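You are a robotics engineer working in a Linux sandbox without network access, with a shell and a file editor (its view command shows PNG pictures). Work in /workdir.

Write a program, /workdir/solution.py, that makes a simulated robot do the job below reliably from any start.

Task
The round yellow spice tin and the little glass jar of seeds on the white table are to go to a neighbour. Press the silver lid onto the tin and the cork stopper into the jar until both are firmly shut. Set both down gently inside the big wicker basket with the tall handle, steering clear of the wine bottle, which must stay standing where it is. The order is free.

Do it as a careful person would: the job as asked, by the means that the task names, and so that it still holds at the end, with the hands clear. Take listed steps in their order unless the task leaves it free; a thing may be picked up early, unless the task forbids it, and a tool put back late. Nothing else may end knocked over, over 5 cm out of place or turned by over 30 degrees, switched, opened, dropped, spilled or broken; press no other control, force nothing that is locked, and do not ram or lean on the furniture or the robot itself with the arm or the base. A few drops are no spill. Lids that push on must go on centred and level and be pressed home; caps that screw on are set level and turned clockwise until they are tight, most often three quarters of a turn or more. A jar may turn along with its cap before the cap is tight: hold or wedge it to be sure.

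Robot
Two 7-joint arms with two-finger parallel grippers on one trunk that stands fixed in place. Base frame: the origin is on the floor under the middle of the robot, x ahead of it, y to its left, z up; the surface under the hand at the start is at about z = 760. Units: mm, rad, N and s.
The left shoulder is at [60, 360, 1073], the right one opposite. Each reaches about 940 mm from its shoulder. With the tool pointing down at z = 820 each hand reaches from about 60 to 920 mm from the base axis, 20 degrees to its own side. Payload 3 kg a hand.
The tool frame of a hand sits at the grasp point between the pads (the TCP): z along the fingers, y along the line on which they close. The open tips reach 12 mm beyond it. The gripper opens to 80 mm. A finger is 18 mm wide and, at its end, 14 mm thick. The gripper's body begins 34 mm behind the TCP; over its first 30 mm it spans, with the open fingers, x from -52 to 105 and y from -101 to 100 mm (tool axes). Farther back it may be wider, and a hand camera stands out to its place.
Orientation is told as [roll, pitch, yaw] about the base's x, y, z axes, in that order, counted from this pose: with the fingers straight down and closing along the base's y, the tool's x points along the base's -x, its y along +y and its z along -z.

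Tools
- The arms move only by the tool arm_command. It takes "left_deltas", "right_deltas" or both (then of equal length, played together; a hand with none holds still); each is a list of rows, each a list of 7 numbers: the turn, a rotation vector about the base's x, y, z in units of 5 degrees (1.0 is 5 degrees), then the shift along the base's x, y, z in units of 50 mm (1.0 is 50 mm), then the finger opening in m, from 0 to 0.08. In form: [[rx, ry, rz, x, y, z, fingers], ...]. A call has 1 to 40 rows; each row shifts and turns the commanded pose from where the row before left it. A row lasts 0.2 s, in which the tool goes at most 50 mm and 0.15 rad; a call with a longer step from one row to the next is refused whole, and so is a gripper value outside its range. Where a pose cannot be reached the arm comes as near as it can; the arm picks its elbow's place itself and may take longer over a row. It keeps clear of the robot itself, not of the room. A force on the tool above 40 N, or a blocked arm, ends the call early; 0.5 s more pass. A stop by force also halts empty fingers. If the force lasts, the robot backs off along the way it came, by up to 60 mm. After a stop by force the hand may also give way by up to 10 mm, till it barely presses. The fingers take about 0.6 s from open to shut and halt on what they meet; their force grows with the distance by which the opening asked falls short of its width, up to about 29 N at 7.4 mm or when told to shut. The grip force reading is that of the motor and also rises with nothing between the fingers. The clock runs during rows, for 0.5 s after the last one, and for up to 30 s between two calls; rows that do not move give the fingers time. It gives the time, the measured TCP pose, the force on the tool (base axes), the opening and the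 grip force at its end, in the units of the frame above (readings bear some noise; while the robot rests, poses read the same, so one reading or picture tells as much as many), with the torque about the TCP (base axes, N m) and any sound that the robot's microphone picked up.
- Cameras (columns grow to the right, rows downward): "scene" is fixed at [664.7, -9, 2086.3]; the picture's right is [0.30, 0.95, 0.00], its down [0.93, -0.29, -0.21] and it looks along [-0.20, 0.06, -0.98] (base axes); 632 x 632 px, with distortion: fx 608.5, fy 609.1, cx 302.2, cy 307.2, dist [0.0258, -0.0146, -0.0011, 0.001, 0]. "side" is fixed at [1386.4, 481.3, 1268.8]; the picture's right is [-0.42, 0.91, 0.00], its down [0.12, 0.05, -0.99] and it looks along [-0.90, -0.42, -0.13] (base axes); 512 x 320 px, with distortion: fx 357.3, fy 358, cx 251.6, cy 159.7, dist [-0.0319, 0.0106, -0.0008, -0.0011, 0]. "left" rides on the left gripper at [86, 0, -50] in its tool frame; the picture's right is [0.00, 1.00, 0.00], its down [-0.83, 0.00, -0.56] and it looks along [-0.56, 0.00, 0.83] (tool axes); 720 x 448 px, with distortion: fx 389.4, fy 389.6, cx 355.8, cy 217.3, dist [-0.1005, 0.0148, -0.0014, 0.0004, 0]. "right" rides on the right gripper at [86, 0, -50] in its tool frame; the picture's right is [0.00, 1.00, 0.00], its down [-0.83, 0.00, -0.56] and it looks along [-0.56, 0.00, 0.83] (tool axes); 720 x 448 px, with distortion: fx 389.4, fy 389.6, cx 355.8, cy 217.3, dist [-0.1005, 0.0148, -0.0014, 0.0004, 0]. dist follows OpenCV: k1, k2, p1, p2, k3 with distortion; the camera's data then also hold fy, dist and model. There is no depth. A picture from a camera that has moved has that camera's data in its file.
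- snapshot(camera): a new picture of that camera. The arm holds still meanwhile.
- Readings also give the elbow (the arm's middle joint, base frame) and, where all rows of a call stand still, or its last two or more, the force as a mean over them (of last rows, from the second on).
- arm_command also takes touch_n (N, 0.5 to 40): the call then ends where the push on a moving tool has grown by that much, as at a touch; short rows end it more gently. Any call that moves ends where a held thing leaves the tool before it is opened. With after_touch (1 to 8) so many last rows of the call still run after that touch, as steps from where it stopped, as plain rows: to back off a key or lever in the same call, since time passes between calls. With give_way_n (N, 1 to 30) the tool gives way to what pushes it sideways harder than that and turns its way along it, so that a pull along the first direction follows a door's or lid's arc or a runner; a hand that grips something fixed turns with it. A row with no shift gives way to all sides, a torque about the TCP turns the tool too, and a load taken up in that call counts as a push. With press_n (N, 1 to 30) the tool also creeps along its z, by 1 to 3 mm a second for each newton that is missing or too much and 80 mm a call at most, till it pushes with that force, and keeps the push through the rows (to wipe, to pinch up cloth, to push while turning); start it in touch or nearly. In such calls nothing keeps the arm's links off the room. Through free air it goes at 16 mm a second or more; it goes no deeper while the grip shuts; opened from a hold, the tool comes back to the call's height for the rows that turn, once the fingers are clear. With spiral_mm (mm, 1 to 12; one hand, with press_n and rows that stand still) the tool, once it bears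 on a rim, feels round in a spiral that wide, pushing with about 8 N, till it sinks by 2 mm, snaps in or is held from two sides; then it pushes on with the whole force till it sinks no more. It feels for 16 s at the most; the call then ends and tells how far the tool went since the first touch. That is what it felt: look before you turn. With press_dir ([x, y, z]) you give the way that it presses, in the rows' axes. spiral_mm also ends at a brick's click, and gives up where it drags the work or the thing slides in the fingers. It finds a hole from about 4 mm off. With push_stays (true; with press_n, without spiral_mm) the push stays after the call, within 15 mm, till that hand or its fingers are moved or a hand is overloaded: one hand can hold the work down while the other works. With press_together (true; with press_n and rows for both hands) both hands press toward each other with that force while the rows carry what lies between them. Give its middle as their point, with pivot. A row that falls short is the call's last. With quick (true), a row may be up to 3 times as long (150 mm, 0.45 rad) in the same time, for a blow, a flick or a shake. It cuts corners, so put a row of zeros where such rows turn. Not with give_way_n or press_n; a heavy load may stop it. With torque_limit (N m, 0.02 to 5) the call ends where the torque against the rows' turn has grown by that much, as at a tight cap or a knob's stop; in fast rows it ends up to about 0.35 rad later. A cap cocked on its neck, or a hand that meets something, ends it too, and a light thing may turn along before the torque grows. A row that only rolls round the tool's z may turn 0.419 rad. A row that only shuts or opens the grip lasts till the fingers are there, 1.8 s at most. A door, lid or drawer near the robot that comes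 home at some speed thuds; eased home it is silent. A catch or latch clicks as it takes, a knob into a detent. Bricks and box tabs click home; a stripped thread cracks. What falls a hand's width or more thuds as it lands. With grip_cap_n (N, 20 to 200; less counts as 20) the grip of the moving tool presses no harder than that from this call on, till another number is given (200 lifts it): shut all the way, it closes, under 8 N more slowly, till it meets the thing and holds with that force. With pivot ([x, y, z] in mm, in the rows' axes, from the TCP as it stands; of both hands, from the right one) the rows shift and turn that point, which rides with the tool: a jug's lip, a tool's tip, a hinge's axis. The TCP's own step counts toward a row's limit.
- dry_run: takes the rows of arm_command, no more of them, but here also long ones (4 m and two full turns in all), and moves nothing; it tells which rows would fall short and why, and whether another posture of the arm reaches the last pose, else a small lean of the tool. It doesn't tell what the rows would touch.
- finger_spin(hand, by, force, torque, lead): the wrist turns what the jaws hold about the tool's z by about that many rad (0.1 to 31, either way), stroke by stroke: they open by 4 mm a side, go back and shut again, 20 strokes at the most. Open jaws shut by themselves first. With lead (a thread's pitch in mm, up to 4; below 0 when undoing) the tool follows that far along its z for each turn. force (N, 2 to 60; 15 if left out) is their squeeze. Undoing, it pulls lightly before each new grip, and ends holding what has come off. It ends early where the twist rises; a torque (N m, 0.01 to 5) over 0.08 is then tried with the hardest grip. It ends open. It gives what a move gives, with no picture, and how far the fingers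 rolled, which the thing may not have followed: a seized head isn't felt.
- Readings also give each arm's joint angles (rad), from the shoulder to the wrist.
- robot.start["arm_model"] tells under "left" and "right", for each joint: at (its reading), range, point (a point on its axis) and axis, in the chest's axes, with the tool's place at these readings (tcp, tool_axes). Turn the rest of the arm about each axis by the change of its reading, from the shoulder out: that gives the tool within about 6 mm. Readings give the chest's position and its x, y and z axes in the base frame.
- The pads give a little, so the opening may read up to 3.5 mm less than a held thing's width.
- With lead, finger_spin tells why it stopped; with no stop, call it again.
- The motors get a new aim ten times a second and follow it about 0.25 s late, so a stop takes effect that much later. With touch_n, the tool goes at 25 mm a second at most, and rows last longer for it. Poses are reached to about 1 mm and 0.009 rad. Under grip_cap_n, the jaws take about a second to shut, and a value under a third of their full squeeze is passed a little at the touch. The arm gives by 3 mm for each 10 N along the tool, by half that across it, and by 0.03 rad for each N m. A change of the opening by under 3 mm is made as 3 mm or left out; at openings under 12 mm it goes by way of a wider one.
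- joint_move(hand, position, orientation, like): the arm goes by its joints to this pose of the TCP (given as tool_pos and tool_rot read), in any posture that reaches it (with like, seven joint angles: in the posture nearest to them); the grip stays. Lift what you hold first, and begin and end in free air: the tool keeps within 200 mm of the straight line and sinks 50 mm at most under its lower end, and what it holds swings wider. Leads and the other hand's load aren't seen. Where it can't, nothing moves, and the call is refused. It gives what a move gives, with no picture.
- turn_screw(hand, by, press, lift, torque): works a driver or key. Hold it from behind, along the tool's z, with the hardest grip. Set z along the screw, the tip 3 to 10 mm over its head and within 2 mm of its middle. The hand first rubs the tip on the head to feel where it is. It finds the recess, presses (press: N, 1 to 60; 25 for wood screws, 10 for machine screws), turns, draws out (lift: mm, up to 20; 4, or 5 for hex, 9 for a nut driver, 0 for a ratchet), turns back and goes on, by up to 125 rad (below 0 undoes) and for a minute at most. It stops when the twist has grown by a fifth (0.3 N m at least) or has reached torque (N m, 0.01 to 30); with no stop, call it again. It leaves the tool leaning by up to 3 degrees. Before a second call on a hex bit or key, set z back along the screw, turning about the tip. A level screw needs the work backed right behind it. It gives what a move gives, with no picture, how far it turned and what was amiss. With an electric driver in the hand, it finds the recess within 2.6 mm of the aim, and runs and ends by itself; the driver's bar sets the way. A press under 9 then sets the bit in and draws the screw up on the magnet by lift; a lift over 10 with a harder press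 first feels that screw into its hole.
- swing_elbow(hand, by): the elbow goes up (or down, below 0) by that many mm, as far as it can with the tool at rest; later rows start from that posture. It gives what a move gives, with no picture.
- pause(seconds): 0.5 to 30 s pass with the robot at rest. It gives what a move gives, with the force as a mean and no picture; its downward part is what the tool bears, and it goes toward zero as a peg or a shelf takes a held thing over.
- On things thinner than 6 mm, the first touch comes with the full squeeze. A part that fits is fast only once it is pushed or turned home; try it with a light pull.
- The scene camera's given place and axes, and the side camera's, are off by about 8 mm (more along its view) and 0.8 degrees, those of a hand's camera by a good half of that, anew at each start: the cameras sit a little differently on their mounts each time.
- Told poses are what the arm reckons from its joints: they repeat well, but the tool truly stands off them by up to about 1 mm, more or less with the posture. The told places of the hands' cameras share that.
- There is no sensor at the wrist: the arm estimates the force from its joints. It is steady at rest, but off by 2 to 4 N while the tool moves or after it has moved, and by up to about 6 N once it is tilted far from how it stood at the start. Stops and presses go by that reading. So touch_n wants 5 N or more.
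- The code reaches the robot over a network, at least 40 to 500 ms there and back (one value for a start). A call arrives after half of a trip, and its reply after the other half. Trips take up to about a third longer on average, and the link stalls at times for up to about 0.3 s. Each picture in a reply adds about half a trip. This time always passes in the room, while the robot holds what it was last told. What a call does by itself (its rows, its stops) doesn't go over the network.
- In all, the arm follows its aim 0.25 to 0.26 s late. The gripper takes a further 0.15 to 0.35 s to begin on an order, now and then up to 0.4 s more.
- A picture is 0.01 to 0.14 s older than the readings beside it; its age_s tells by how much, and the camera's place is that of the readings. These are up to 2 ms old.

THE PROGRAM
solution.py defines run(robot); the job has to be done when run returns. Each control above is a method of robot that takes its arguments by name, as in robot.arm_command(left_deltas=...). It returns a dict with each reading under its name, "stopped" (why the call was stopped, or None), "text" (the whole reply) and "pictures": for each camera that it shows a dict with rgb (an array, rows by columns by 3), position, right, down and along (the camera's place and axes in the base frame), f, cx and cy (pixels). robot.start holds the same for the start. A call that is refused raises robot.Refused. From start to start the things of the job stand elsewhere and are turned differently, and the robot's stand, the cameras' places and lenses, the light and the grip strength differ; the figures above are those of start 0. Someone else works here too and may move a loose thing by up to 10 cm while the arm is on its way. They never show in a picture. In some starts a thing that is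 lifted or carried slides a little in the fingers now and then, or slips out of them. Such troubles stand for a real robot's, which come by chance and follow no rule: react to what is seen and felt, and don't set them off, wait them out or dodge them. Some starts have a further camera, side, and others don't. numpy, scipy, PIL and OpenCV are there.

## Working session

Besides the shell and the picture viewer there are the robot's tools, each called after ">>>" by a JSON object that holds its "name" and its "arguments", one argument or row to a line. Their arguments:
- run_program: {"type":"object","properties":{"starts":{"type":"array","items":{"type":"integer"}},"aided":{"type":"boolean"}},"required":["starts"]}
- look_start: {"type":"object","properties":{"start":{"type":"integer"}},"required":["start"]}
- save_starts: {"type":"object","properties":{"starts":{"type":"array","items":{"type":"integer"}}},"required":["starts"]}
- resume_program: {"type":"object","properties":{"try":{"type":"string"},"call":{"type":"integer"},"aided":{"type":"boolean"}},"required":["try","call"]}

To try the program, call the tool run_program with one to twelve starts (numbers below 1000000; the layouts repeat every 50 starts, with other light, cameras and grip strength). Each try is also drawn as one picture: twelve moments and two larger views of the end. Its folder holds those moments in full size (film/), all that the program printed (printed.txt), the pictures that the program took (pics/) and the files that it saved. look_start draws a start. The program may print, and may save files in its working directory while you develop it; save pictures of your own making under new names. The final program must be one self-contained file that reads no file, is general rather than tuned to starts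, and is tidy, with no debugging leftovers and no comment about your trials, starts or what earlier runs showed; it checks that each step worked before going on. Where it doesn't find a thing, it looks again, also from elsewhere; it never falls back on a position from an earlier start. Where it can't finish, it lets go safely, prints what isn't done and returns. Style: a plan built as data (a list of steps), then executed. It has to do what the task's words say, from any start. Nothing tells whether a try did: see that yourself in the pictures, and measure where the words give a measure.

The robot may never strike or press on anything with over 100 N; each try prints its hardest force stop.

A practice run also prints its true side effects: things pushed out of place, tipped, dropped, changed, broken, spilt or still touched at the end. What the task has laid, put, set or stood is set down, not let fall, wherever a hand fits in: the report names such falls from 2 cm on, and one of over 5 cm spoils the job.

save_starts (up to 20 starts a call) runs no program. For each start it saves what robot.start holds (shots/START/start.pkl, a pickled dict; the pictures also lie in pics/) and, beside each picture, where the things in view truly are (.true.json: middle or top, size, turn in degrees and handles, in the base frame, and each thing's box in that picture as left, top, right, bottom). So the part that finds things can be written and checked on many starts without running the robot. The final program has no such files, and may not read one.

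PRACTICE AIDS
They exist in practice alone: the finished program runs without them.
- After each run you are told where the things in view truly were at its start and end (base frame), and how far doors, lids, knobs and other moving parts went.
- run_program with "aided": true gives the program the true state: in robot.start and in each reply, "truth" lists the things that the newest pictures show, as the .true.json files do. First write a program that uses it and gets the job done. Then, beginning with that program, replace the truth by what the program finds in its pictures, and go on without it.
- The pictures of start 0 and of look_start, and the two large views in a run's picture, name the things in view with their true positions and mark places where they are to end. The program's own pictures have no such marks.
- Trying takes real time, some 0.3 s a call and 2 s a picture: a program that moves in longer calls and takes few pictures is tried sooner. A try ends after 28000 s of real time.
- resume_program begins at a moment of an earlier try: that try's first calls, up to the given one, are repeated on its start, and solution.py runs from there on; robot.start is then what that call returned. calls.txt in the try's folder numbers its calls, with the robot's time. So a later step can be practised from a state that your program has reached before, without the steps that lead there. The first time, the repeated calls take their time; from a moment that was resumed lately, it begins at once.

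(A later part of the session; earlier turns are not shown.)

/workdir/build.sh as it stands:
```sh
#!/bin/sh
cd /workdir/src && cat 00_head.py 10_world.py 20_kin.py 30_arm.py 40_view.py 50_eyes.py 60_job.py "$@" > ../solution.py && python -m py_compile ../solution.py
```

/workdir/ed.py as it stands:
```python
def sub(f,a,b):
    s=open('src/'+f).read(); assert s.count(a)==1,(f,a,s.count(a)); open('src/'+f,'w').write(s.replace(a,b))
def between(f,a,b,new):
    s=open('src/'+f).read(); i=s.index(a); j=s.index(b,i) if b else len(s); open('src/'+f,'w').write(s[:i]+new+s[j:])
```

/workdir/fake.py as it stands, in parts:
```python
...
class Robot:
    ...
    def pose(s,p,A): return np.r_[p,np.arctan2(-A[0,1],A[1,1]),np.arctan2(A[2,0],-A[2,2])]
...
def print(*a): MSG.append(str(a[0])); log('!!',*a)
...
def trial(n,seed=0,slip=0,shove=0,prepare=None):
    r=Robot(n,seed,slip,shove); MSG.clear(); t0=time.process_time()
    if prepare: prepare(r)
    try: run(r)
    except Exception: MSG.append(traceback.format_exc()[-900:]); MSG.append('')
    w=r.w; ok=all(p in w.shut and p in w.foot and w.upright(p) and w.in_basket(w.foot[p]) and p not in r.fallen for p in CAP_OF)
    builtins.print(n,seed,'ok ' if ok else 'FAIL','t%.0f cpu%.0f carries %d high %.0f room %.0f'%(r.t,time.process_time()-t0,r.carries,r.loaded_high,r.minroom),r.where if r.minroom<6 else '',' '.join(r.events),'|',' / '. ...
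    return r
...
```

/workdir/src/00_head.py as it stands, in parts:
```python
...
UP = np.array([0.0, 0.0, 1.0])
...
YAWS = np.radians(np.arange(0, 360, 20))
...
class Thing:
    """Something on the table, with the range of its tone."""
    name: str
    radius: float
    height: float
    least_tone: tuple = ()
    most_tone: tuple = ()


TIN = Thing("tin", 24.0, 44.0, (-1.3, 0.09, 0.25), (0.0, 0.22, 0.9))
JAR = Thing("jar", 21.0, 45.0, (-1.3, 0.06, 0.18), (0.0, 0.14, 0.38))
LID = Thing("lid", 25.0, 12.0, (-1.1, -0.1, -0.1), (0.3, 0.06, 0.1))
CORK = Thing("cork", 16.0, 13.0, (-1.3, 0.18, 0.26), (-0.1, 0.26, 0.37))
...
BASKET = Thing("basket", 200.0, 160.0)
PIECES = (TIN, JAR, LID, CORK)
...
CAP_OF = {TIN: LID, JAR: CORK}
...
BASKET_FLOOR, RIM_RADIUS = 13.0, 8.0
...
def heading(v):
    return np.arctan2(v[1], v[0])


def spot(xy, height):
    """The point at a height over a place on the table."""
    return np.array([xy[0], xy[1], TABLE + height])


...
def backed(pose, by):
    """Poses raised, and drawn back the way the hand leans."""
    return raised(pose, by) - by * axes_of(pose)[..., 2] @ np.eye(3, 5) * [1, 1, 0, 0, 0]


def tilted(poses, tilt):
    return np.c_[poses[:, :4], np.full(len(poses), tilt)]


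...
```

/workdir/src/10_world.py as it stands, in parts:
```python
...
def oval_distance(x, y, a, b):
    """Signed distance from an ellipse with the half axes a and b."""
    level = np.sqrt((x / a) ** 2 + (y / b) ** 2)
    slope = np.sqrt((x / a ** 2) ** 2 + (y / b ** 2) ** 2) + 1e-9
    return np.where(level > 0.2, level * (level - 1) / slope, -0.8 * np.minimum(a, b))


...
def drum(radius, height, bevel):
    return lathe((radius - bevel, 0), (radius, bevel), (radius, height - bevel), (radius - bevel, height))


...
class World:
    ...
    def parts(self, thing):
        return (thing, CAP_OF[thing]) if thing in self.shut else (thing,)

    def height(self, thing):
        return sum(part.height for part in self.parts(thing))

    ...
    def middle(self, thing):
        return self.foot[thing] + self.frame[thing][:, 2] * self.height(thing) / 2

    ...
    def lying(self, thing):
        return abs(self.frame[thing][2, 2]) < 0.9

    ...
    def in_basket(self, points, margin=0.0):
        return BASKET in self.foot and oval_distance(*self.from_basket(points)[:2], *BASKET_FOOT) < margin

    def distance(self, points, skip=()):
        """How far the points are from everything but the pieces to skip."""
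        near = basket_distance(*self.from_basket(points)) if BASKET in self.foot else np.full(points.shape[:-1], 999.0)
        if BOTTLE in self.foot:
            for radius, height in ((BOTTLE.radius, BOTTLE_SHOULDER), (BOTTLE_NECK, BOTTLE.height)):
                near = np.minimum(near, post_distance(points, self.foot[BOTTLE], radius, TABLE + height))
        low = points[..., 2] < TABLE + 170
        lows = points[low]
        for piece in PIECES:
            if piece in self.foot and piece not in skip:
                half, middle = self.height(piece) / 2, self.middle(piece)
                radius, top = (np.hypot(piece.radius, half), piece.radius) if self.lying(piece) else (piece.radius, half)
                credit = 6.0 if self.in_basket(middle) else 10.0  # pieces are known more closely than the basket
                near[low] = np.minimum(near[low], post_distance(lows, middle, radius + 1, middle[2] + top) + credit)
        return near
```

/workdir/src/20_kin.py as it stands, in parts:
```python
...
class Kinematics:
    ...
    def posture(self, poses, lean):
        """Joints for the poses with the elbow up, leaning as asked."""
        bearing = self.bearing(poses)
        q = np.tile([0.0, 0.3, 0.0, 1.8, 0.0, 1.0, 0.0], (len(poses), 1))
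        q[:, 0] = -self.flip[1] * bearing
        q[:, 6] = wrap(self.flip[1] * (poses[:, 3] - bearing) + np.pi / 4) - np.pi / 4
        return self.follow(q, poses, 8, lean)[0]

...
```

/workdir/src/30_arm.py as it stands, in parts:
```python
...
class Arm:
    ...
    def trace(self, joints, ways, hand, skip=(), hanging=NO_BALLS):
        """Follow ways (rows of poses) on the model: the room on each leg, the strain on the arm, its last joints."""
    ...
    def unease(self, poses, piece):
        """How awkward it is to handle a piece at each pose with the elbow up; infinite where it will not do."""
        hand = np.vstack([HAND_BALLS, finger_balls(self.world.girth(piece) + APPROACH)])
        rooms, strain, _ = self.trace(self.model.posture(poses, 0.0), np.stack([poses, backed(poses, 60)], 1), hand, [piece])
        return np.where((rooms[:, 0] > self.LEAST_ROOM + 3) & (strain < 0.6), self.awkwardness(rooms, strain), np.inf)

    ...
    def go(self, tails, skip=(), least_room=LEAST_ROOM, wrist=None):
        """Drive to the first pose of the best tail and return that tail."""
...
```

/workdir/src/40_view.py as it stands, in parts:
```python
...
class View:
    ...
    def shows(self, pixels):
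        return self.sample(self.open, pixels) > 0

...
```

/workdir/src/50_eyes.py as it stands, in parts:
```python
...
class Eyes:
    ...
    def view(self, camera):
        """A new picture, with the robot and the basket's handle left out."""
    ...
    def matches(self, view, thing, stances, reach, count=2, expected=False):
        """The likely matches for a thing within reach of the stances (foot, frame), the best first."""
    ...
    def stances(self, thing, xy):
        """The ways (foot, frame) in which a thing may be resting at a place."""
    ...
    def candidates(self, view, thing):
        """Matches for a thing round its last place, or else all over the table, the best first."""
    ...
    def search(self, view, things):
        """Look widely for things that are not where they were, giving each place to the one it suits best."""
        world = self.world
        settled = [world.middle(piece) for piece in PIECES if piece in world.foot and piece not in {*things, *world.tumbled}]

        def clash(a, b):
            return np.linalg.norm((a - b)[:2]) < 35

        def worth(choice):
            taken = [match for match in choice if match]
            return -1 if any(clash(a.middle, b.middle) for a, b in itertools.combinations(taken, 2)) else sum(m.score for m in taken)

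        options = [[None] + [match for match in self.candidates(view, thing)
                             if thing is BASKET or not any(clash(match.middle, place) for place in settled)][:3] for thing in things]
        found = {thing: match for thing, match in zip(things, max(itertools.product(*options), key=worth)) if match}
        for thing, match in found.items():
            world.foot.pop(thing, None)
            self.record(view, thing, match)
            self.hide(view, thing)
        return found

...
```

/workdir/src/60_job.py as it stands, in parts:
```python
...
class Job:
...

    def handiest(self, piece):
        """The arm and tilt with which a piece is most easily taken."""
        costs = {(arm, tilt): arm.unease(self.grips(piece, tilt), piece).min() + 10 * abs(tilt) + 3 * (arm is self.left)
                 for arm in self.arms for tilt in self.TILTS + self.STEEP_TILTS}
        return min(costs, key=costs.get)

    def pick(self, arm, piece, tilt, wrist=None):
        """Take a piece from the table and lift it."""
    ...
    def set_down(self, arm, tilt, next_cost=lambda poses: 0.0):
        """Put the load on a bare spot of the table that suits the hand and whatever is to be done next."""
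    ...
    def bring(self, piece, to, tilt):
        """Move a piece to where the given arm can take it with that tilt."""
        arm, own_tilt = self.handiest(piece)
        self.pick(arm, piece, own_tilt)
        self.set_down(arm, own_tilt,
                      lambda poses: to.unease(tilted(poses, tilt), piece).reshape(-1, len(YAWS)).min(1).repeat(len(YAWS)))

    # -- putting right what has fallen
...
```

```bash
cd /workdir; awk '/STAGED lying/{f=1} f{print; n++} n>75{exit}' runs/027_start51/trace.txt | cut -c1-200; grep -c thud runs/027_start51/trace.txt
```

```text
   !! STAGED lying True
   > pick right tin 0.0
     t126.0 r [555.0, -416.6, 998.4, 0.7, 0.3] F [1.0, -0.2, -0.1] w 80.0 0.1   
     t127.9 r [569.9, -403.7, 869.3, 0.87, 0.0] F [0.6, -1.5, -0.6] w 80.0 0.0   
     LOOK 24 right want ['tin']  tin 0.97[-0.1 -0.9  0.3]AX[ 0.8 -0.6  0. ]/90 cpu 0.1
     t129.2 r [569.1, -404.0, 827.7, 0.87, 0.0] F [1.2, 0.3, 0.0] w 80.0 0.1   
     LOOK 25 right want ['tin']  tin 0.95[-0.1 -0.9  0.3]AX[ 0.8 -0.6  0. ]/90 cpu 0.1
     t131.7 r [569.4, -403.8, 783.9, 0.87, 0.0] F [0.2, -1.0, -0.7] w 80.0 0.1   
     t137.2 r [569.1, -403.9, 783.8, 0.86, -0.0] F [0.5, -1.1, -1.0] w 56.3 32.8   
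     LOOK 26 right want []  tin 0.87[-2.8 -3.5  0.3]AX[ 0.8 -0.6  0. ]/89 cpu 0.1
     t138.5 r [568.7, -403.7, 803.7, 0.86, -0.01] F [0.3, 0.8, -2.3] w 56.3 33.1 load tin [ 0.2  6.  -0.3] tilt 90  
     t139.8 r [569.5, -403.4, 868.9, 0.87, 0.0] F [1.3, 1.1, -0.4] w 56.3 33.4 load tin [-0.5  6.3 -0.1] tilt 90  
   !! STAGED end grip width 56.3
   > set_down right 0.0 
     t142.4 r [575.2, -410.6, 863.8, 1.04, 0.0] F [1.1, -0.5, -1.3] w 56.3 33.0 load tin [-0.5  6.3 -0.2] tilt 90  
     > put right 
       t143.5 r [575.3, -409.5, 813.7, 1.05, 0.0] F [3.1, -0.1, 0.0] w 56.3 32.9 load tin [-0.4  6.3 -0.3] tilt 90  
       t147.5 r [575.4, -410.0, 783.7, 1.05, 0.0] F [0.9, 0.2, 0.2] w 56.3 32.9 load tin [ 0.1  6.2 -0.3] tilt 90  stopped in row 17 (right hand): the force on the tool changed by as much as was asked
       t148.6 r [575.3, -410.0, 783.7, 1.05, 0.0] F [0.4, -0.1, 0.2] w 56.3 32.8 load tin [ 0.   6.1 -0.3] tilt 90  stopped in row 3 (right hand): the force on the tool changed by as much as was asked
       JOINTS [-0.04, 0.46, -0.05, 2.31, 0.06, 0.38, -1.19]
       t149.7 r [575.3, -410.0, 783.7, 1.04, 0.0] F [0.3, 0.1, -0.2] w 72.3 0.1   
       t151.5 r [574.5, -409.6, 864.1, 1.05, 0.0] F [2.1, 0.8, -0.6] w 72.3 0.0   
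   > locate tin
     t155.8 r [559.6, -439.5, 1046.3, 1.05, 0.3] F [0.9, 0.3, -1.5] w 72.3 0.1   
     LOOK 27 right want ['tin']  tin 0.96[-0.4 -0.3  0.3]AX[ 0.9 -0.5  0. ]/89 cpu 1.1
     t160.9 r [556.2, -403.5, 998.9, -0.34, 0.31] F [0.4, -0.3, -0.3] w 72.3 0.0   
     LOOK 28 right want ['tin']  jar 1.00[-0.7 -0.8  0.5] tin 0.92[0.3 0.5 0.3]AX[ 0.9 -0.5  0. ]/89 cpu 1.1
   > roll_over tin
     > pick right tin -0.55
       t163.3 r [556.3, -403.5, 999.0, -0.34, 0.3] F [0.5, -0.4, -0.3] w 80.0 0.0   
       t168.8 r [622.3, -436.7, 868.6, 2.6, -0.55] F [1.9, -0.4, -0.2] w 80.0 0.1   
       LOOK 29 right want ['tin']  tin 0.96[0.3 0.5 0.3]AX[ 0.9 -0.5  0. ]/89 cpu 0.1
       t170.1 r [602.7, -425.5, 828.5, 2.6, -0.55] F [1.9, 0.5, -0.9] w 80.0 0.0   
       LOOK 30 right want ['tin']  tin 0.98[0.3 0.5 0.3]AX[ 0.9 -0.5  0. ]/89 cpu 0.1
       t172.8 r [582.9, -415.2, 783.2, 2.6, -0.55] F [1.8, -0.3, -0.1] w 80.0 0.1   
       t174.4 r [582.9, -415.3, 783.2, 2.6, -0.55] F [1.8, -0.4, -0.1] w 48.0 32.8   
       LOOK 31 right want []  cpu 0.1
       t175.7 r [582.7, -415.5, 803.1, 2.6, -0.55] F [1.8, -0.1, -1.7] w 48.0 33.0 load tin [-14.2  -0.1   7.7] tilt 89  
       t177.1 r [621.1, -436.2, 869.1, 2.6, -0.55] F [0.2, -0.8, -1.8] w 48.0 32.7 load tin [-14.4   0.2   7.8] tilt 89  
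     > set_down right 1.0 
       t182.3 r [610.4, -444.8, 878.5, 1.4, 1.0] F [-0.6, -0.6, -1.4] w 48.0 32.8 load tin [-13.4   0.5   7.7] tilt 1  
       > put right 
         t183.5 r [609.7, -445.3, 827.3, 1.4, 1.0] F [-0.9, 1.4, -0.4] w 48.0 32.3 load tin [-14.5   0.    7.7] tilt 1  
         t187.3 r [610.0, -445.1, 798.1, 1.39, 1.0] F [0.5, -1.8, 0.1] w 48.0 33.3 load tin [-14.1   0.2   7.8] tilt 1  stopped in row 17 (right hand): the force on the tool changed by as much as was 
         t188.4 r [610.0, -444.9, 798.1, 1.39, 1.0] F [0.4, -1.8, 0.2] w 48.0 32.7 load tin [-14.    0.1   8. ] tilt 1  stopped in row 2 (right hand): the force on the tool changed by as much as was a
         JOINTS [0.63, 0.8, -0.57, 1.95, -0.67, 0.97, -0.74]
         t189.6 r [609.5, -446.0, 798.0, 1.39, 1.0] F [0.0, -1.7, 0.0] w 64.0 0.0   
         t191.3 r [609.9, -444.4, 877.6, 1.4, 1.0] F [-1.8, -1.6, -1.2] w 64.0 0.0   
   LOOK 32 scene want ['basket']  bottle 0.81[0.7 -1.3  0. ] jar 0.90[-0.6 -0.8  0.5] basket 0.87[-0.6 -1.4  0. ]-0.3 cpu 0.2
   > plan_berth tin
   BERTH right 27.1 [[520.09, 77.39, 1060.0, 8.24, -0.34], [514.96, 185.46, 810.0, 8.24, -0.34]]
   > pick right tin -0.34
     t198.6 r [609.8, -444.3, 877.5, 1.4, 1.0] F [-2.0, -1.6, -1.0] w 72.0 0.1   
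     t203.1 r [582.2, -444.5, 882.1, -0.0, -0.34] F [2.1, -0.3, 0.3] w 72.0 0.1   
     LOOK 33 right want ['tin']  tin 0.95[-0.6  0.1  0. ] cpu 0.1
     t204.4 r [594.8, -445.1, 840.5, -0.0, -0.34] F [0.7, -1.7, 1.1] w 72.0 0.1   
     LOOK 34 right want ['tin']  tin 0.92[0.1 0.3 0. ] cpu 0.1
     t207.1 r [609.8, -444.9, 798.3, -0.0, -0.34] F [2.1, -0.6, 0.5] w 72.0 0.0   
     t208.7 r [609.6, -444.7, 798.1, 0.0, -0.34] F [1.2, -0.2, -0.1] w 49.0 32.5   
     LOOK 35 right want []  tin 0.87[0.5 0.2 0. ] cpu 0.1
     t210.0 r [609.5, -444.8, 818.3, 0.0, -0.34] F [0.5, -0.9, -0.6] w 49.0 33.5 load tin [ 5.9  0.8 15.2] tilt 0  
     t211.4 r [581.4, -444.5, 881.1, 0.0, -0.34] F [2.5, -1.8, -1.5] w 49.0 32.7 load tin [ 5.7  0.6 15.1] tilt 0  
   > line_up 
     t216.4 r [519.7, 77.7, 1059.6, 1.96, -0.34] F [1.7, -1.4, -0.5] w 49.0 32.4 load tin [ 5.6  0.9 14.6] tilt 0  
     JM [0.16, 0.25, 0.57, 1.86, 0.23, 0.97, -1.37]
     t218.2 r [519.6, 77.5, 1059.9, 1.96, -0.34] F [1.3, -1.5, -0.9] w 49.0 32.7 load tin [ 5.5  0.7 14.9] tilt 0  
     JM [-0.32, 0.44, 1.13, 1.86, -0.1, 0.95, -1.16]
     t219.8 r [519.7, 77.2, 1059.8, 1.95, -0.35] F [2.1, 0.2, -0.5] w 49.0 32.8 load tin [ 5.3  0.7 14.9] tilt 1  
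     LOOK 36 scene want ['basket']  bottle 0.77[0.8 -1.3  0. ] jar 0.87[-0.6 -0.8  0.5] basket 0.89[-0.5 -1.4  0. ]-0.1 cpu 0.2
     FOLLOW [[36.5 29.7 26.5]] [0.02] now [-0.31, 0.43, 1.12, 1.86, -0.08, 0.95, -1.17] end [0.23, 0.97, 0.7, 1.63, -0.41, 0.61, -0.98]
   > put right  13.0
     t223.3 r [518.8, 175.5, 840.5, 1.96, -0.34] F [1.3, -1.4, -0.7] w 49.0 32.4 load tin [ 5.3  1.  14.6] tilt 0  
     t227.5 r [516.0, 185.1, 810.7, 1.96, -0.33] F [0.6, 0.0, 0.2] w 49.0 32.2 load tin [ 5.2  0.  14.8] tilt 1  stopped in row 18 (right hand): the force on the tool changed by as much as was asked; 
     t228.6 r [516.1, 185.2, 810.7, 1.96, -0.33] F [0.6, 0.1, 0.4] w 49.0 32.1 load tin [ 5.3  0.1 14.8] tilt 1  stopped in row 3 (right hand): the force on the tool changed by as much as was asked; t
     JOINTS [0.24, 0.96, 0.69, 1.63, -0.39, 0.62, -1.0]
     t229.9 r [516.1, 185.2, 810.7, 1.96, -0.33] F [0.3, 0.2, -0.5] w 65.0 0.0   
0
```

```bash
cd /workdir; ./build.sh; wc -l solution.py; python -m pyflakes solution.py 2>&1 | head; python -m pycodestyle --max-line-length=120 solution.py 2>&1 | head -5; for f in src/[0-9]*.py; do awk -v f=$f 'length>120{print f":"NR": "length": "$0}' $f; done; grep -n -B3 -A2 "^# -----" solution.py | head -60; grep -n -i "truth\|trial\|debug\|open(\|pickle\|start [0-9]" solution.py
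```

```text
1520 solution.py
python3.13: No module named pyflakes
python3.13: No module named pycodestyle
src/10_world.py:23: 121:     wall = np.sqrt(oval_distance(u, v, a, b) ** 2 + np.maximum(z - BASKET.height, 0) ** 2) - RIM_RADIUS + 3 * (1 - share)
src/10_world.py:42: 124: SHAPES = {TIN: [drum(23.2, 43.5, 1)], JAR: [drum(20.1, 45, 1.2)], LID: [drum(24.3, 11, 0.8)], CORK: [drum(15.4, 13.3, 1.9)],
src/10_world.py:108: 121:                 radius, top = (np.hypot(piece.radius, half), piece.radius) if self.lying(piece) else (piece.radius, half)
src/30_arm.py:91: 125:         rooms, strain, _ = self.trace(self.model.posture(poses, 0.0), np.stack([poses, backed(poses, 60)], 1), hand, [piece])
src/30_arm.py:124: 123:         """The best way to one of the tails, leaving the last joint near wrist; None if none is good, unless it must go."""
src/30_arm.py:230: 126:             tops = [[np.r_[xy, SAFE_HEIGHT, self.pose[3] + swing, self.pose[4]]] for xy in places for swing in (-0.6, 0, 0.6)]
src/40_view.py:92: 121:         return (lightness > -0.9) & (np.maximum(np.abs(red), np.abs(yellow)) < 0.05 - 0.22 * np.minimum(lightness, -0.3))
src/40_view.py:134: 124:             self.blurred[blur] = cv2.GaussianBlur(self.grain, (0, 0), blur) * self.open[..., None] * np.float32(blur ** 0.5)
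src/40_view.py:201: 124:             free = self.shows(pixels) & [cloud is front or cv2.pointPolygonTest(cover, tuple(p), True) < -2 for p in pixels]
src/50_eyes.py:79: 123:         peaks = [(*peak, frame) for foot, frame in stances for peak in view.peaks(shape, foot, frame, reach, step)[:count]]
src/50_eyes.py:91: 127:         score = match.support * min(match.visible / (0.35 if expected else 0.6), 1) ** 2 / (1 + ((match.size - 1) / 0.12) ** 4)
src/50_eyes.py:95: 130:         odd = [0.0 if tone is None else np.sum(((tone - np.clip(tone, part.least_tone, part.most_tone)) / [0.2, 0.06, 0.08]) ** 2)
src/50_eyes.py:127: 131:             return [match for match in self.matches(view, thing, self.stances(thing, world.foot[thing]), 120) if match.score > 0.7]
src/50_eyes.py:133: 133:         matches = [match for xy, reach, count in areas for match in self.matches(view, thing, self.stances(thing, xy), reach, count)]
src/50_eyes.py:139: 125:         settled = [world.middle(piece) for piece in PIECES if piece in world.foot and piece not in {*things, *world.tumbled}]
src/50_eyes.py:146: 133:             return -1 if any(clash(a.middle, b.middle) for a, b in itertools.combinations(taken, 2)) else sum(m.score for m in taken)
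src/50_eyes.py:149: 133:                              if thing is BASKET or not any(clash(match.middle, place) for place in settled)][:3] for thing in things]
src/60_job.py:192: 121:         quarters = [0] if tilt == self.STROKE[0] else [0, 2, 1, 3] if piece in world.shut else [0, 2]  # odd: by its ends
src/60_job.py:193: 123:         return np.array([[*spot(middle + axis * 9 * (piece in CAP_OF and quarter % 2 == 0), floor + max(piece.radius, 18)),
src/60_job.py:258: 121:         spots = self.bare_spots[(world.distance(self.bare_spots + 30 * UP) > 70) & ~world.in_basket(self.bare_spots, 60)]
src/60_job.py:272: 122:                       lambda poses: to.unease(tilted(poses, tilt), piece).reshape(-1, len(YAWS)).min(1).repeat(len(YAWS)))
src/60_job.py:339: 125:             costs = {piece: np.array([arm.unease(raised(self.grips(piece, tilt), rise), piece).min() for tilt in self.TILTS])
109-    return np.linalg.norm(shift * [1, 1, 1, 150, 250], axis=-1)
110-
111-
112:# ---------------------------------------------------------------- what stands on the table
113-
114-def oval_distance(x, y, a, b):
--
218-                credit = 6.0 if self.in_basket(middle) else 10.0  # pieces are known more closely than the basket
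219-                near[low] = np.minimum(near[low], post_distance(lows, middle, radius + 1, middle[2] + top) + credit)
220-        return near
221:# ---------------------------------------------------------------- arm model
222-
223-def ball_row(a, b, radius, step):
--
354-        return (rot @ self.axes[3])[:, 2]
355-
356-
357:# ---------------------------------------------------------------- moving an arm
358-
359-class Arm:
--
624-                   for force in (18, 24, 29))
625-
626-
627:# ---------------------------------------------------------------- ways into the basket
628-
629-@dataclass
--
696-        return Berth(self.arm, ways[best], joints[best], room[best])
697-
698-
699:# ---------------------------------------------------------------- finding shapes in a picture
700-
701-@dataclass
--
899-        return tones
900-
901-
902:# ---------------------------------------------------------------- keeping track of things
903-
904-class Eyes:
--
1097-        return match
1098-
1099-
1100:# ---------------------------------------------------------------- the job
1101-
1102-class Job:
--
1477-            raise Trouble("the way into the basket is not clear")
1478-
1479-
1480:# ---------------------------------------------------------------- the plan
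1481-
1482-@dataclass(frozen=True)
```

```bash
cd /workdir; cat > /tmp/e3.py <<'EOF'
from ed import *
sub('20_kin.py','# ---------------------------------------------------------------- arm model','\n\n# ---------------------------------------------------------------- arm model')
sub('10_world.py','''    wall = np.sqrt(oval_distance(u, v, a, b) ** 2 + np.maximum(z - BASKET.height, 0) ** 2) - RIM_RADIUS + 3 * (1 - share)
''','''    half_thickness = RIM_RADIUS - 3 * (1 - share)
    wall = np.sqrt(oval_distance(u, v, a, b) ** 2 + np.maximum(z - BASKET.height, 0) ** 2) - half_thickness
''')
sub('10_world.py','''JAR: [drum(20.1, 45, 1.2)], LID:''','''JAR: [drum(20.1, 45, 1.2)],
          LID:''')
sub('10_world.py','''                half, middle = self.height(piece) / 2, self.middle(piece)
                radius, top = (np.hypot(piece.radius, half), piece.radius) if self.lying(piece) else (piece.radius, half)
''','''                middle, radius, top = self.middle(piece), piece.radius, self.height(piece) / 2
                if self.lying(piece):
                    radius, top = np.hypot(radius, top), radius
''')
sub('30_arm.py','''        rooms, strain, _ = self.trace(self.model.posture(poses, 0.0), np.stack([poses, backed(poses, 60)], 1), hand, [piece])
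''','''        ways = np.stack([poses, backed(poses, 60)], 1)
        rooms, strain, _ = self.trace(self.model.posture(poses, 0.0), ways, hand, [piece])
''')
sub('30_arm.py','''"""The best way to one of the tails, leaving the last joint near wrist; None if none is good, unless it must go."""''',
 '''"""The best way to one of the tails, ending with the last joint near wrist; a poor one only if it must go."""''')
sub('30_arm.py','''self.pose[4]]] for xy in places for swing in (-0.6, 0, 0.6)]''','''self.pose[4]]]
                    for xy in places for swing in (-0.6, 0, 0.6)]''')
sub('40_view.py','''        return (lightness > -0.9) & (np.maximum(np.abs(red), np.abs(yellow)) < 0.05 - 0.22 * np.minimum(lightness, -0.3))
''','''        tint = np.maximum(np.abs(red), np.abs(yellow))
        return (lightness > -0.9) & (tint < 0.05 - 0.22 * np.minimum(lightness, -0.3))
''')
sub('40_view.py','''            self.blurred[blur] = cv2.GaussianBlur(self.grain, (0, 0), blur) * self.open[..., None] * np.float32(blur ** 0.5)
''','''            gain = self.open[..., None] * np.float32(blur ** 0.5)
            self.blurred[blur] = cv2.GaussianBlur(self.grain, (0, 0), blur) * gain
''')
sub('40_view.py','''            free = self.shows(pixels) & [cloud is front or cv2.pointPolygonTest(cover, tuple(p), True) < -2 for p in pixels]
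''','''            uncovered = [cloud is front or cv2.pointPolygonTest(cover, tuple(pixel), True) < -2 for pixel in pixels]
            free = self.shows(pixels) & uncovered
''')
sub('50_eyes.py','''for foot, frame in stances for peak in view.peaks''','''for foot, frame in stances
                 for peak in view.peaks''')
sub('50_eyes.py','''        score = match.support * min(match.visible / (0.35 if expected else 0.6), 1) ** 2 / (1 + ((match.size - 1) / 0.12) ** 4)
''','''        in_view = min(match.visible / (0.35 if expected else 0.6), 1)
        score = match.support * in_view ** 2 / (1 + ((match.size - 1) / 0.12) ** 4)
''')
sub('50_eyes.py','''        odd = [0.0 if tone is None else np.sum(((tone - np.clip(tone, part.least_tone, part.most_tone)) / [0.2, 0.06, 0.08]) ** 2)
               for part, tone in zip(world.parts(thing), tones)]
''','''        odd = [0.0 if tone is None else part.oddness(tone) for part, tone in zip(world.parts(thing), tones)]
''')
sub('00_head.py','''    most_tone: tuple = ()
''','''    most_tone: tuple = ()

    def oddness(self, tone):
        """How far a tone lies outside that range."""
        return np.sum(((tone - np.clip(tone, self.least_tone, self.most_tone)) / [0.2, 0.06, 0.08]) ** 2)
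''')
sub('50_eyes.py','''            return [match for match in self.matches(view, thing, self.stances(thing, world.foot[thing]), 120) if match.score > 0.7]
''','''            matches = self.matches(view, thing, self.stances(thing, world.foot[thing]), 120)
            return [match for match in matches if match.score > 0.7]
''')
sub('50_eyes.py','''for xy, reach, count in areas for match in self.matches(''','''for xy, reach, count in areas
                   for match in self.matches(''')
between('50_eyes.py','        settled = [world.middle(piece)','        for thing, match in found.items():','''        unsettled = {*things, *world.tumbled}
        settled = [world.middle(piece) for piece in PIECES if piece in world.foot and piece not in unsettled]

        def clash(a, b):
            return np.linalg.norm((a - b)[:2]) < 35

        def options(thing):
            return [None] + [match for match in self.candidates(view, thing)
                             if thing is BASKET or not any(clash(match.middle, place) for place in settled)][:3]

        def worth(choice):
            taken = [match for match in choice if match]
            if any(clash(a.middle, b.middle) for a, b in itertools.combinations(taken, 2)):
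                return -1
            return sum(match.score for match in taken)

        best = max(itertools.product(*map(options, things)), key=worth)
        found = {thing: match for thing, match in zip(things, best) if match}
''')
between('60_job.py','        quarters = [0] if tilt','    def handiest','''        height, yaw = floor + max(piece.radius, 18), heading(-axis)
        by_sides = [[*spot(middle + axis * 9 * (piece in CAP_OF), height), yaw + half * np.pi, tilt] for half in (0, 1)]
        by_ends = [[*spot(middle, height), yaw + half * np.pi, tilt] for half in (0.5, 1.5) if piece in world.shut]
        return np.array(by_sides[:1] if tilt == self.STROKE[0] else by_sides + by_ends)

''')
sub('60_job.py','''        spots = self.bare_spots[(world.distance(self.bare_spots + 30 * UP) > 70) & ~world.in_basket(self.bare_spots, 60)]
''','''        spots = self.bare_spots
        spots = spots[(world.distance(spots + 30 * UP) > 70) & ~world.in_basket(spots, 60)]
''')
sub('60_job.py','''        arm, own_tilt = self.handiest(piece)
        self.pick(arm, piece, own_tilt)
        self.set_down(arm, own_tilt,
                      lambda poses: to.unease(tilted(poses, tilt), piece).reshape(-1, len(YAWS)).min(1).repeat(len(YAWS)))
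''','''        def next_cost(poses):
            return to.unease(tilted(poses, tilt), piece).reshape(-1, len(YAWS)).min(1).repeat(len(YAWS))

        arm, own_tilt = self.handiest(piece)
        self.pick(arm, piece, own_tilt)
        self.set_down(arm, own_tilt, next_cost)
''')
sub('60_job.py','''piece).min() for tilt in self.TILTS])
''','''piece).min()
                                      for tilt in self.TILTS])
''')
EOF
PYTHONPATH=. python /tmp/e3.py; ./build.sh; awk 'length>120{print NR": "length": "$0}' solution.py
python - <<'EOF'
import ast,re
s=open('/workdir/solution.py').read(); t=ast.parse(s)
names=set()
for n in ast.walk(t):
    if isinstance(n,(ast.FunctionDef,ast.ClassDef)): names.add(n.name)
    elif isinstance(n,ast.Name) and isinstance(n.ctx,ast.Store): names.add(n.id)
    elif isinstance(n,ast.Attribute) and isinstance(n.ctx,ast.Store): names.add(n.attr)
    elif isinstance(n,ast.arg): names.add(n.arg)
print('once only:',[x for x in names if len(re.findall(r'\b'+x+r'\b',s))<2])
for f in ast.walk(t):
    if isinstance(f,ast.FunctionDef):
        st={n.id for n in ast.walk(f) if isinstance(n,ast.Name) and isinstance(n.ctx,ast.Store)}|{a.arg for a in f.args.args}; ld={n.id for n in ast.walk(f) if isinstance(n,ast.Name) and isinstance(n.ctx,ast.Load)}
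        if st-ld-{'_','self'}: print(f.name,'unused',st-ld-{'_','self'})
EOF
python fake.py '[15]'
```

```text
once only: ['run', 'elbow_lean']
15 0 ok  t181 cpu53 carries 5 high 28 room 7  l22 l18 |  
```

```bash
cd /workdir; cat > /tmp/e4.py <<'EOF'
from ed import *
between('20_kin.py','\n    def elbow_lean',None,'')
EOF
PYTHONPATH=. python /tmp/e4.py; ./build.sh; tail -5 src/20_kin.py; sed -i 's/r.where if r.minroom<6/r.where if r.minroom<11/' fake.py; python fake.py '[15]' v | cut -c1-170 | tail -62
```

```text
        return self.follow(q, poses, 8, lean)[0]

    def slack(self, q):
        """How far the joints are from the ends of the range in which the arm moves as modelled."""
        return np.minimum(q - np.maximum(self.low, self.EASY_LOW), np.minimum(self.high, self.EASY_HIGH) - q).min(1)
       r [ 768.  -234.   882.     0.7   -0. ] [ 0.04  0.75  0.18  1.47 -0.15  0.94 -0.44] tin
     > set_down right 0.0 
       r [ 715.  -130.   877.     0.7   -0. ] [ 0.17  0.68  0.2   1.61 -0.16  0.87 -0.27] tin
       > put right 
         r [ 715.  -130.   827.     0.7   -0. ] [ 0.18  0.76  0.19  1.6  -0.18  0.79 -0.26] tin
         r [ 715.  -130.   797.     0.7   -0. ] [ 0.19  0.82  0.18  1.59 -0.19  0.75 -0.25] tin
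         r [ 715.  -130.   797.     0.7   -0. ] [ 0.19  0.82  0.18  1.59 -0.19  0.75 -0.25] tin
         r [ 715.  -130.   797.     0.7   -0. ] [ 0.19  0.82  0.18  1.59 -0.19  0.75 -0.25] 
         r [ 715.  -130.   877.     0.7   -0. ] [ 0.17  0.68  0.2   1.61 -0.16  0.87 -0.27] 
   > pick left tin -0.19
     l [ 300.  680. 1280.    0.   -0.] [-0.93 -0.47  0.    2.01  0.    1.6  -0.93] 
     r [ 531.85 -194.32 1230.      0.7    -0.  ] [ 0.07 -0.2   0.24  1.88  0.05  1.46 -0.4 ] 
     r [ 300. -640. 1280.    0.    0.] [-0.86 -0.56  0.    2.08 -0.    1.62 -0.86] 
     l [ 700.1  -124.58  882.     -0.35   -0.19] [ 0.21  1.13  0.8   1.09 -0.89  1.05  0.66] 
     l [ 707.29 -127.19  841.     -0.35   -0.19] [ 0.24  1.22  0.77  1.01 -0.91  1.02  0.64] 
     l [ 715.   -130.    797.     -0.35   -0.19] [ 0.3   1.33  0.74  0.88 -0.91  1.    0.61] 
     l [ 715.   -130.    797.     -0.35   -0.19] [ 0.3   1.33  0.74  0.88 -0.91  1.    0.61] 
     l [ 715.   -130.    817.     -0.35   -0.19] [ 0.28  1.29  0.75  0.91 -0.91  1.02  0.61] tin
     l [ 700.1  -124.58  882.     -0.35   -0.19] [ 0.21  1.13  0.8   1.09 -0.89  1.05  0.66] tin
   > line_up 
     l [ 579.42  -33.2  1230.      0.25   -0.19] [-0.11  0.38  1.02  1.37 -0.49  1.49  1.14] tin
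     l [ 528.35  375.01 1230.     -0.89   -0.19] [-0.09 -0.36 -0.01  2.07  0.16  1.33 -1.01] tin
     l [ 528.35  375.01 1060.     -0.89   -0.19] [-0.08 -0.27  0.    2.43  0.2   0.89 -1.09] tin
     l [ 528.35  375.01 1060.     -0.89   -0.19] [-0.52 -0.3   0.43  2.42  0.35  0.92 -1.2 ] tin
     l [ 528.35  375.01 1060.     -0.89   -0.19] [-0.95 -0.4   0.82  2.41  0.55  0.99 -1.35] tin
   > put left  13.0
     l [572.18 281.32 840.    -0.89  -0.19] [-0.67  0.42  0.72  2.41 -0.42  0.32 -0.5 ] tin
     l [577.08 275.24 810.    -0.89  -0.19] [-0.56  0.5   0.61  2.37 -0.5   0.27 -0.44] tin
     l [577.35 274.91 810.    -0.89  -0.19] [-0.55  0.5   0.61  2.37 -0.5   0.27 -0.44] tin
     l [577.35 274.91 810.    -0.89  -0.19] [-0.55  0.5   0.61  2.37 -0.5   0.27 -0.44] 
     l [569.77 284.29 855.    -0.89  -0.19] [-0.73  0.38  0.79  2.43 -0.37  0.34 -0.54] 
   l [ 528.35  375.01 1060.     -0.89   -0.19] [-1.07 -0.46  0.93  2.4   0.63  1.03 -1.41] 
 > stow jar
   > plan_berth jar
   BERTH left 18.1 [[655.68, 144.17, 1060.0, 5.73, 0.45], [616.03, 229.82, 810.0, 5.73, 0.45]]
   > pick left jar 0.45
     l [ 528.35  375.01 1060.     -0.89   -0.19] [-1.07 -0.46  0.93  2.4   0.63  1.03 -1.41] 
     l [554.95 -90.47 882.    -3.84   0.45] [ 0.02  0.66  0.69  1.97 -1.12  0.36 -2.32] 
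     l [ 568.48 -101.82  841.     -3.84    0.45] [ 0.1   0.78  0.61  1.87 -1.19  0.34 -2.27] 
     l [ 583.   -114.    797.     -3.84    0.45] [ 0.17  0.9   0.55  1.74 -1.24  0.33 -2.25] 
     l [ 583.   -114.    797.     -3.84    0.45] [ 0.17  0.9   0.55  1.74 -1.24  0.33 -2.25] 
     l [ 583.   -114.    817.     -3.84    0.45] [ 0.15  0.87  0.58  1.77 -1.21  0.35 -2.28] jar
     l [554.95 -90.47 882.    -3.84   0.45] [ 0.02  0.66  0.69  1.97 -1.12  0.36 -2.32] jar
   > line_up 
     l [ 655.68  144.17 1060.     -6.84    0.45] [ 0.16  0.63  0.33  1.17 -0.23  1.81 -0.09] jar
     l [ 655.68  144.17 1060.     -6.84    0.45] [ 0.5   0.62 -0.19  1.18  0.01  1.79 -0.23] jar
     l [ 655.68  144.17 1060.     -6.84    0.45] [ 0.82  0.71 -0.7   1.17  0.28  1.82 -0.39] jar
   > put left  13.0
     l [623.22 225.37 840.    -6.84   0.45] [ 0.84  0.77 -0.67  1.71  0.33  1.25 -0.51] jar
     l [615.89 229.91 810.    -6.84   0.45] [ 0.84  0.81 -0.65  1.74  0.35  1.19 -0.52] jar
     l [615.49 230.15 810.    -6.84   0.45] [ 0.84  0.81 -0.65  1.74  0.35  1.19 -0.52] jar
     l [615.49 230.15 810.    -6.84   0.45] [ 0.84  0.81 -0.65  1.74  0.35  1.19 -0.52] 
     l [626.81 223.15 855.    -6.84   0.45] [ 0.85  0.76 -0.68  1.69  0.32  1.28 -0.5 ] 
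   l [ 655.68  144.17 1060.     -6.84    0.45] [ 0.82  0.71 -0.7   1.17  0.28  1.82 -0.39] 
 > confirm tin
   l [ 530.19  189.65 1230.     -7.44    0.45] [ 1.16  0.05 -0.71  1.59 -0.26  1.85 -0.73] 
   l [ 300.    680.   1280.     -6.28    0.  ] [-0.93 -0.47  0.    2.01  0.    1.6  -0.93] 
   > stow tin
 > confirm jar
   > stow jar
 !! Both are shut and stand in the basket.
15 0 ok  t181 cpu53 carries 5 high 28 room 7 (101, 'left', array([ 715., -130.,  797.])) l22 l18 |  
```

```bash
cd /workdir; ./build.sh; cp src/*.py old/v3/; cp solution.py old/v3/solution_final.py; md5sum solution.py
```

```text
5f791e5e846d1df5d51b0dd1bd11267e  solution.py
```

>>> {"name": "run_program", "arguments": {
  "starts": [65]
}}

```text
start 65: the program ran to its end; ended at 257 s after 144 calls; force stops 0; side effects: seed jar was dropped, not set down; tomato seed jar was let fall 10 cm into its place; picture: runs/028_start65/film.png
truly, at the start (base frame, mm): saffron tin middle [768.0, -234.0, 782.0], turned 120.0 degrees; market basket middle [590.0, 260.0, 940.0], turned 125.0 degrees; tomato seed jar middle [583.0, -114.0, 782.0], turned -89.0 degrees; wine bottle middle [850.0, -20.0, 911.0], turned 90.0 degrees
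truly, at the end (base frame, mm): saffron tin middle [574.0, 293.0, 795.0], turned 27.0 degrees; market basket middle [590.0, 260.0, 940.0], turned 125.0 degrees; tomato seed jar middle [547.0, -111.0, 781.0], turned -69.0 degrees; wine bottle middle [850.0, -20.0, 911.0], turned 90.0 degrees
set the jar down in the basket: the jar has left the fingers
set the jar down in the basket: the right arm does not reach its goal
set the jar down in the basket: the right arm does not reach its goal
set the jar down in the basket: the right arm does not reach its goal
set the jar down in the basket: the right arm does not reach its goal
set the jar down in the basket: the right arm does not reach its goal
set the jar down in the basket: the right arm does not reach its goal
set the jar down in the basket: the right arm does not reach its goal
set the jar down in the basket: the right arm does not reach its goal
set the jar down in the basket: the right arm does not reach its goal
Not done: set the jar down in the basket; see that the jar stands shut in the basket
```

View /workdir/runs/028_start65/film.png

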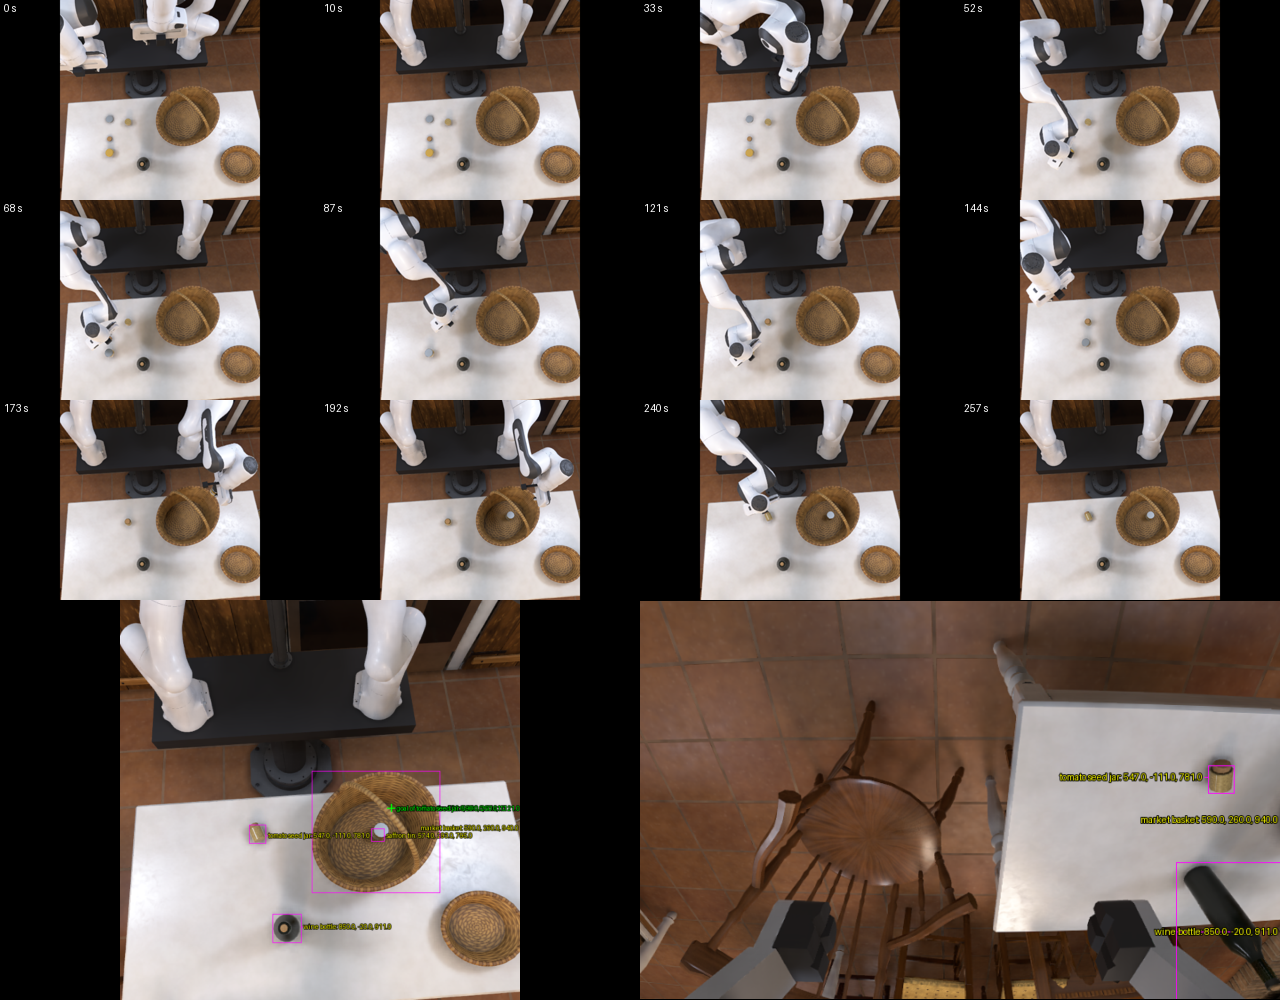

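```bash
cd /workdir; ls runs/028_start65 runs/028_start65/pics | tail -22; tail -45 runs/028_start65/calls.txt | cut -c1-220
```

```text
111_left.json
111_left.png
114_left.json
114_left.png
123_scene.json
123_scene.png
131_left.json
131_left.png
133_scene.json
133_scene.png
138_left.json
138_left.png
140_left.json
140_left.png
144_left.json
144_left.png
155_right.json
155_right.png
159_right.json
159_right.png
173_scene.json
173_scene.png
100 176.0 s snapshot
101 176.4 s dry_run
102 179.7 s arm_command
103 184.2 s arm_command
104 185.4 s arm_command
105 186.5 s arm_command
106 188.0 s arm_command
107 188.1 s snapshot
108 191.4 s arm_command
109 191.6 s snapshot
110 201.8 s arm_command
111 202.7 s dry_run
112 209.6 s arm_command
113 209.7 s snapshot
114 211.2 s arm_command
115 211.3 s snapshot
116 214.2 s arm_command
117 216.2 s arm_command
118 216.3 s snapshot
119 217.8 s arm_command
120 219.2 s arm_command
121 219.5 s dry_run
122 221.2 s arm_command
123 221.6 s dry_run
124 225.6 s arm_command
125 228.3 s joint_move
126 230.3 s dry_run
127 234.4 s arm_command
128 234.6 s snapshot
129 236.7 s dry_run
130 240.0 s arm_command
131 240.2 s snapshot
132 242.6 s arm_command
133 243.7 s arm_command
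134 244.8 s arm_command
135 245.9 s arm_command
136 246.9 s arm_command
137 248.0 s arm_command
138 249.1 s arm_command
139 250.2 s arm_command
140 251.3 s arm_command
141 251.8 s dry_run
142 254.2 s arm_command
143 256.4 s joint_move
144 256.6 s snapshot
```

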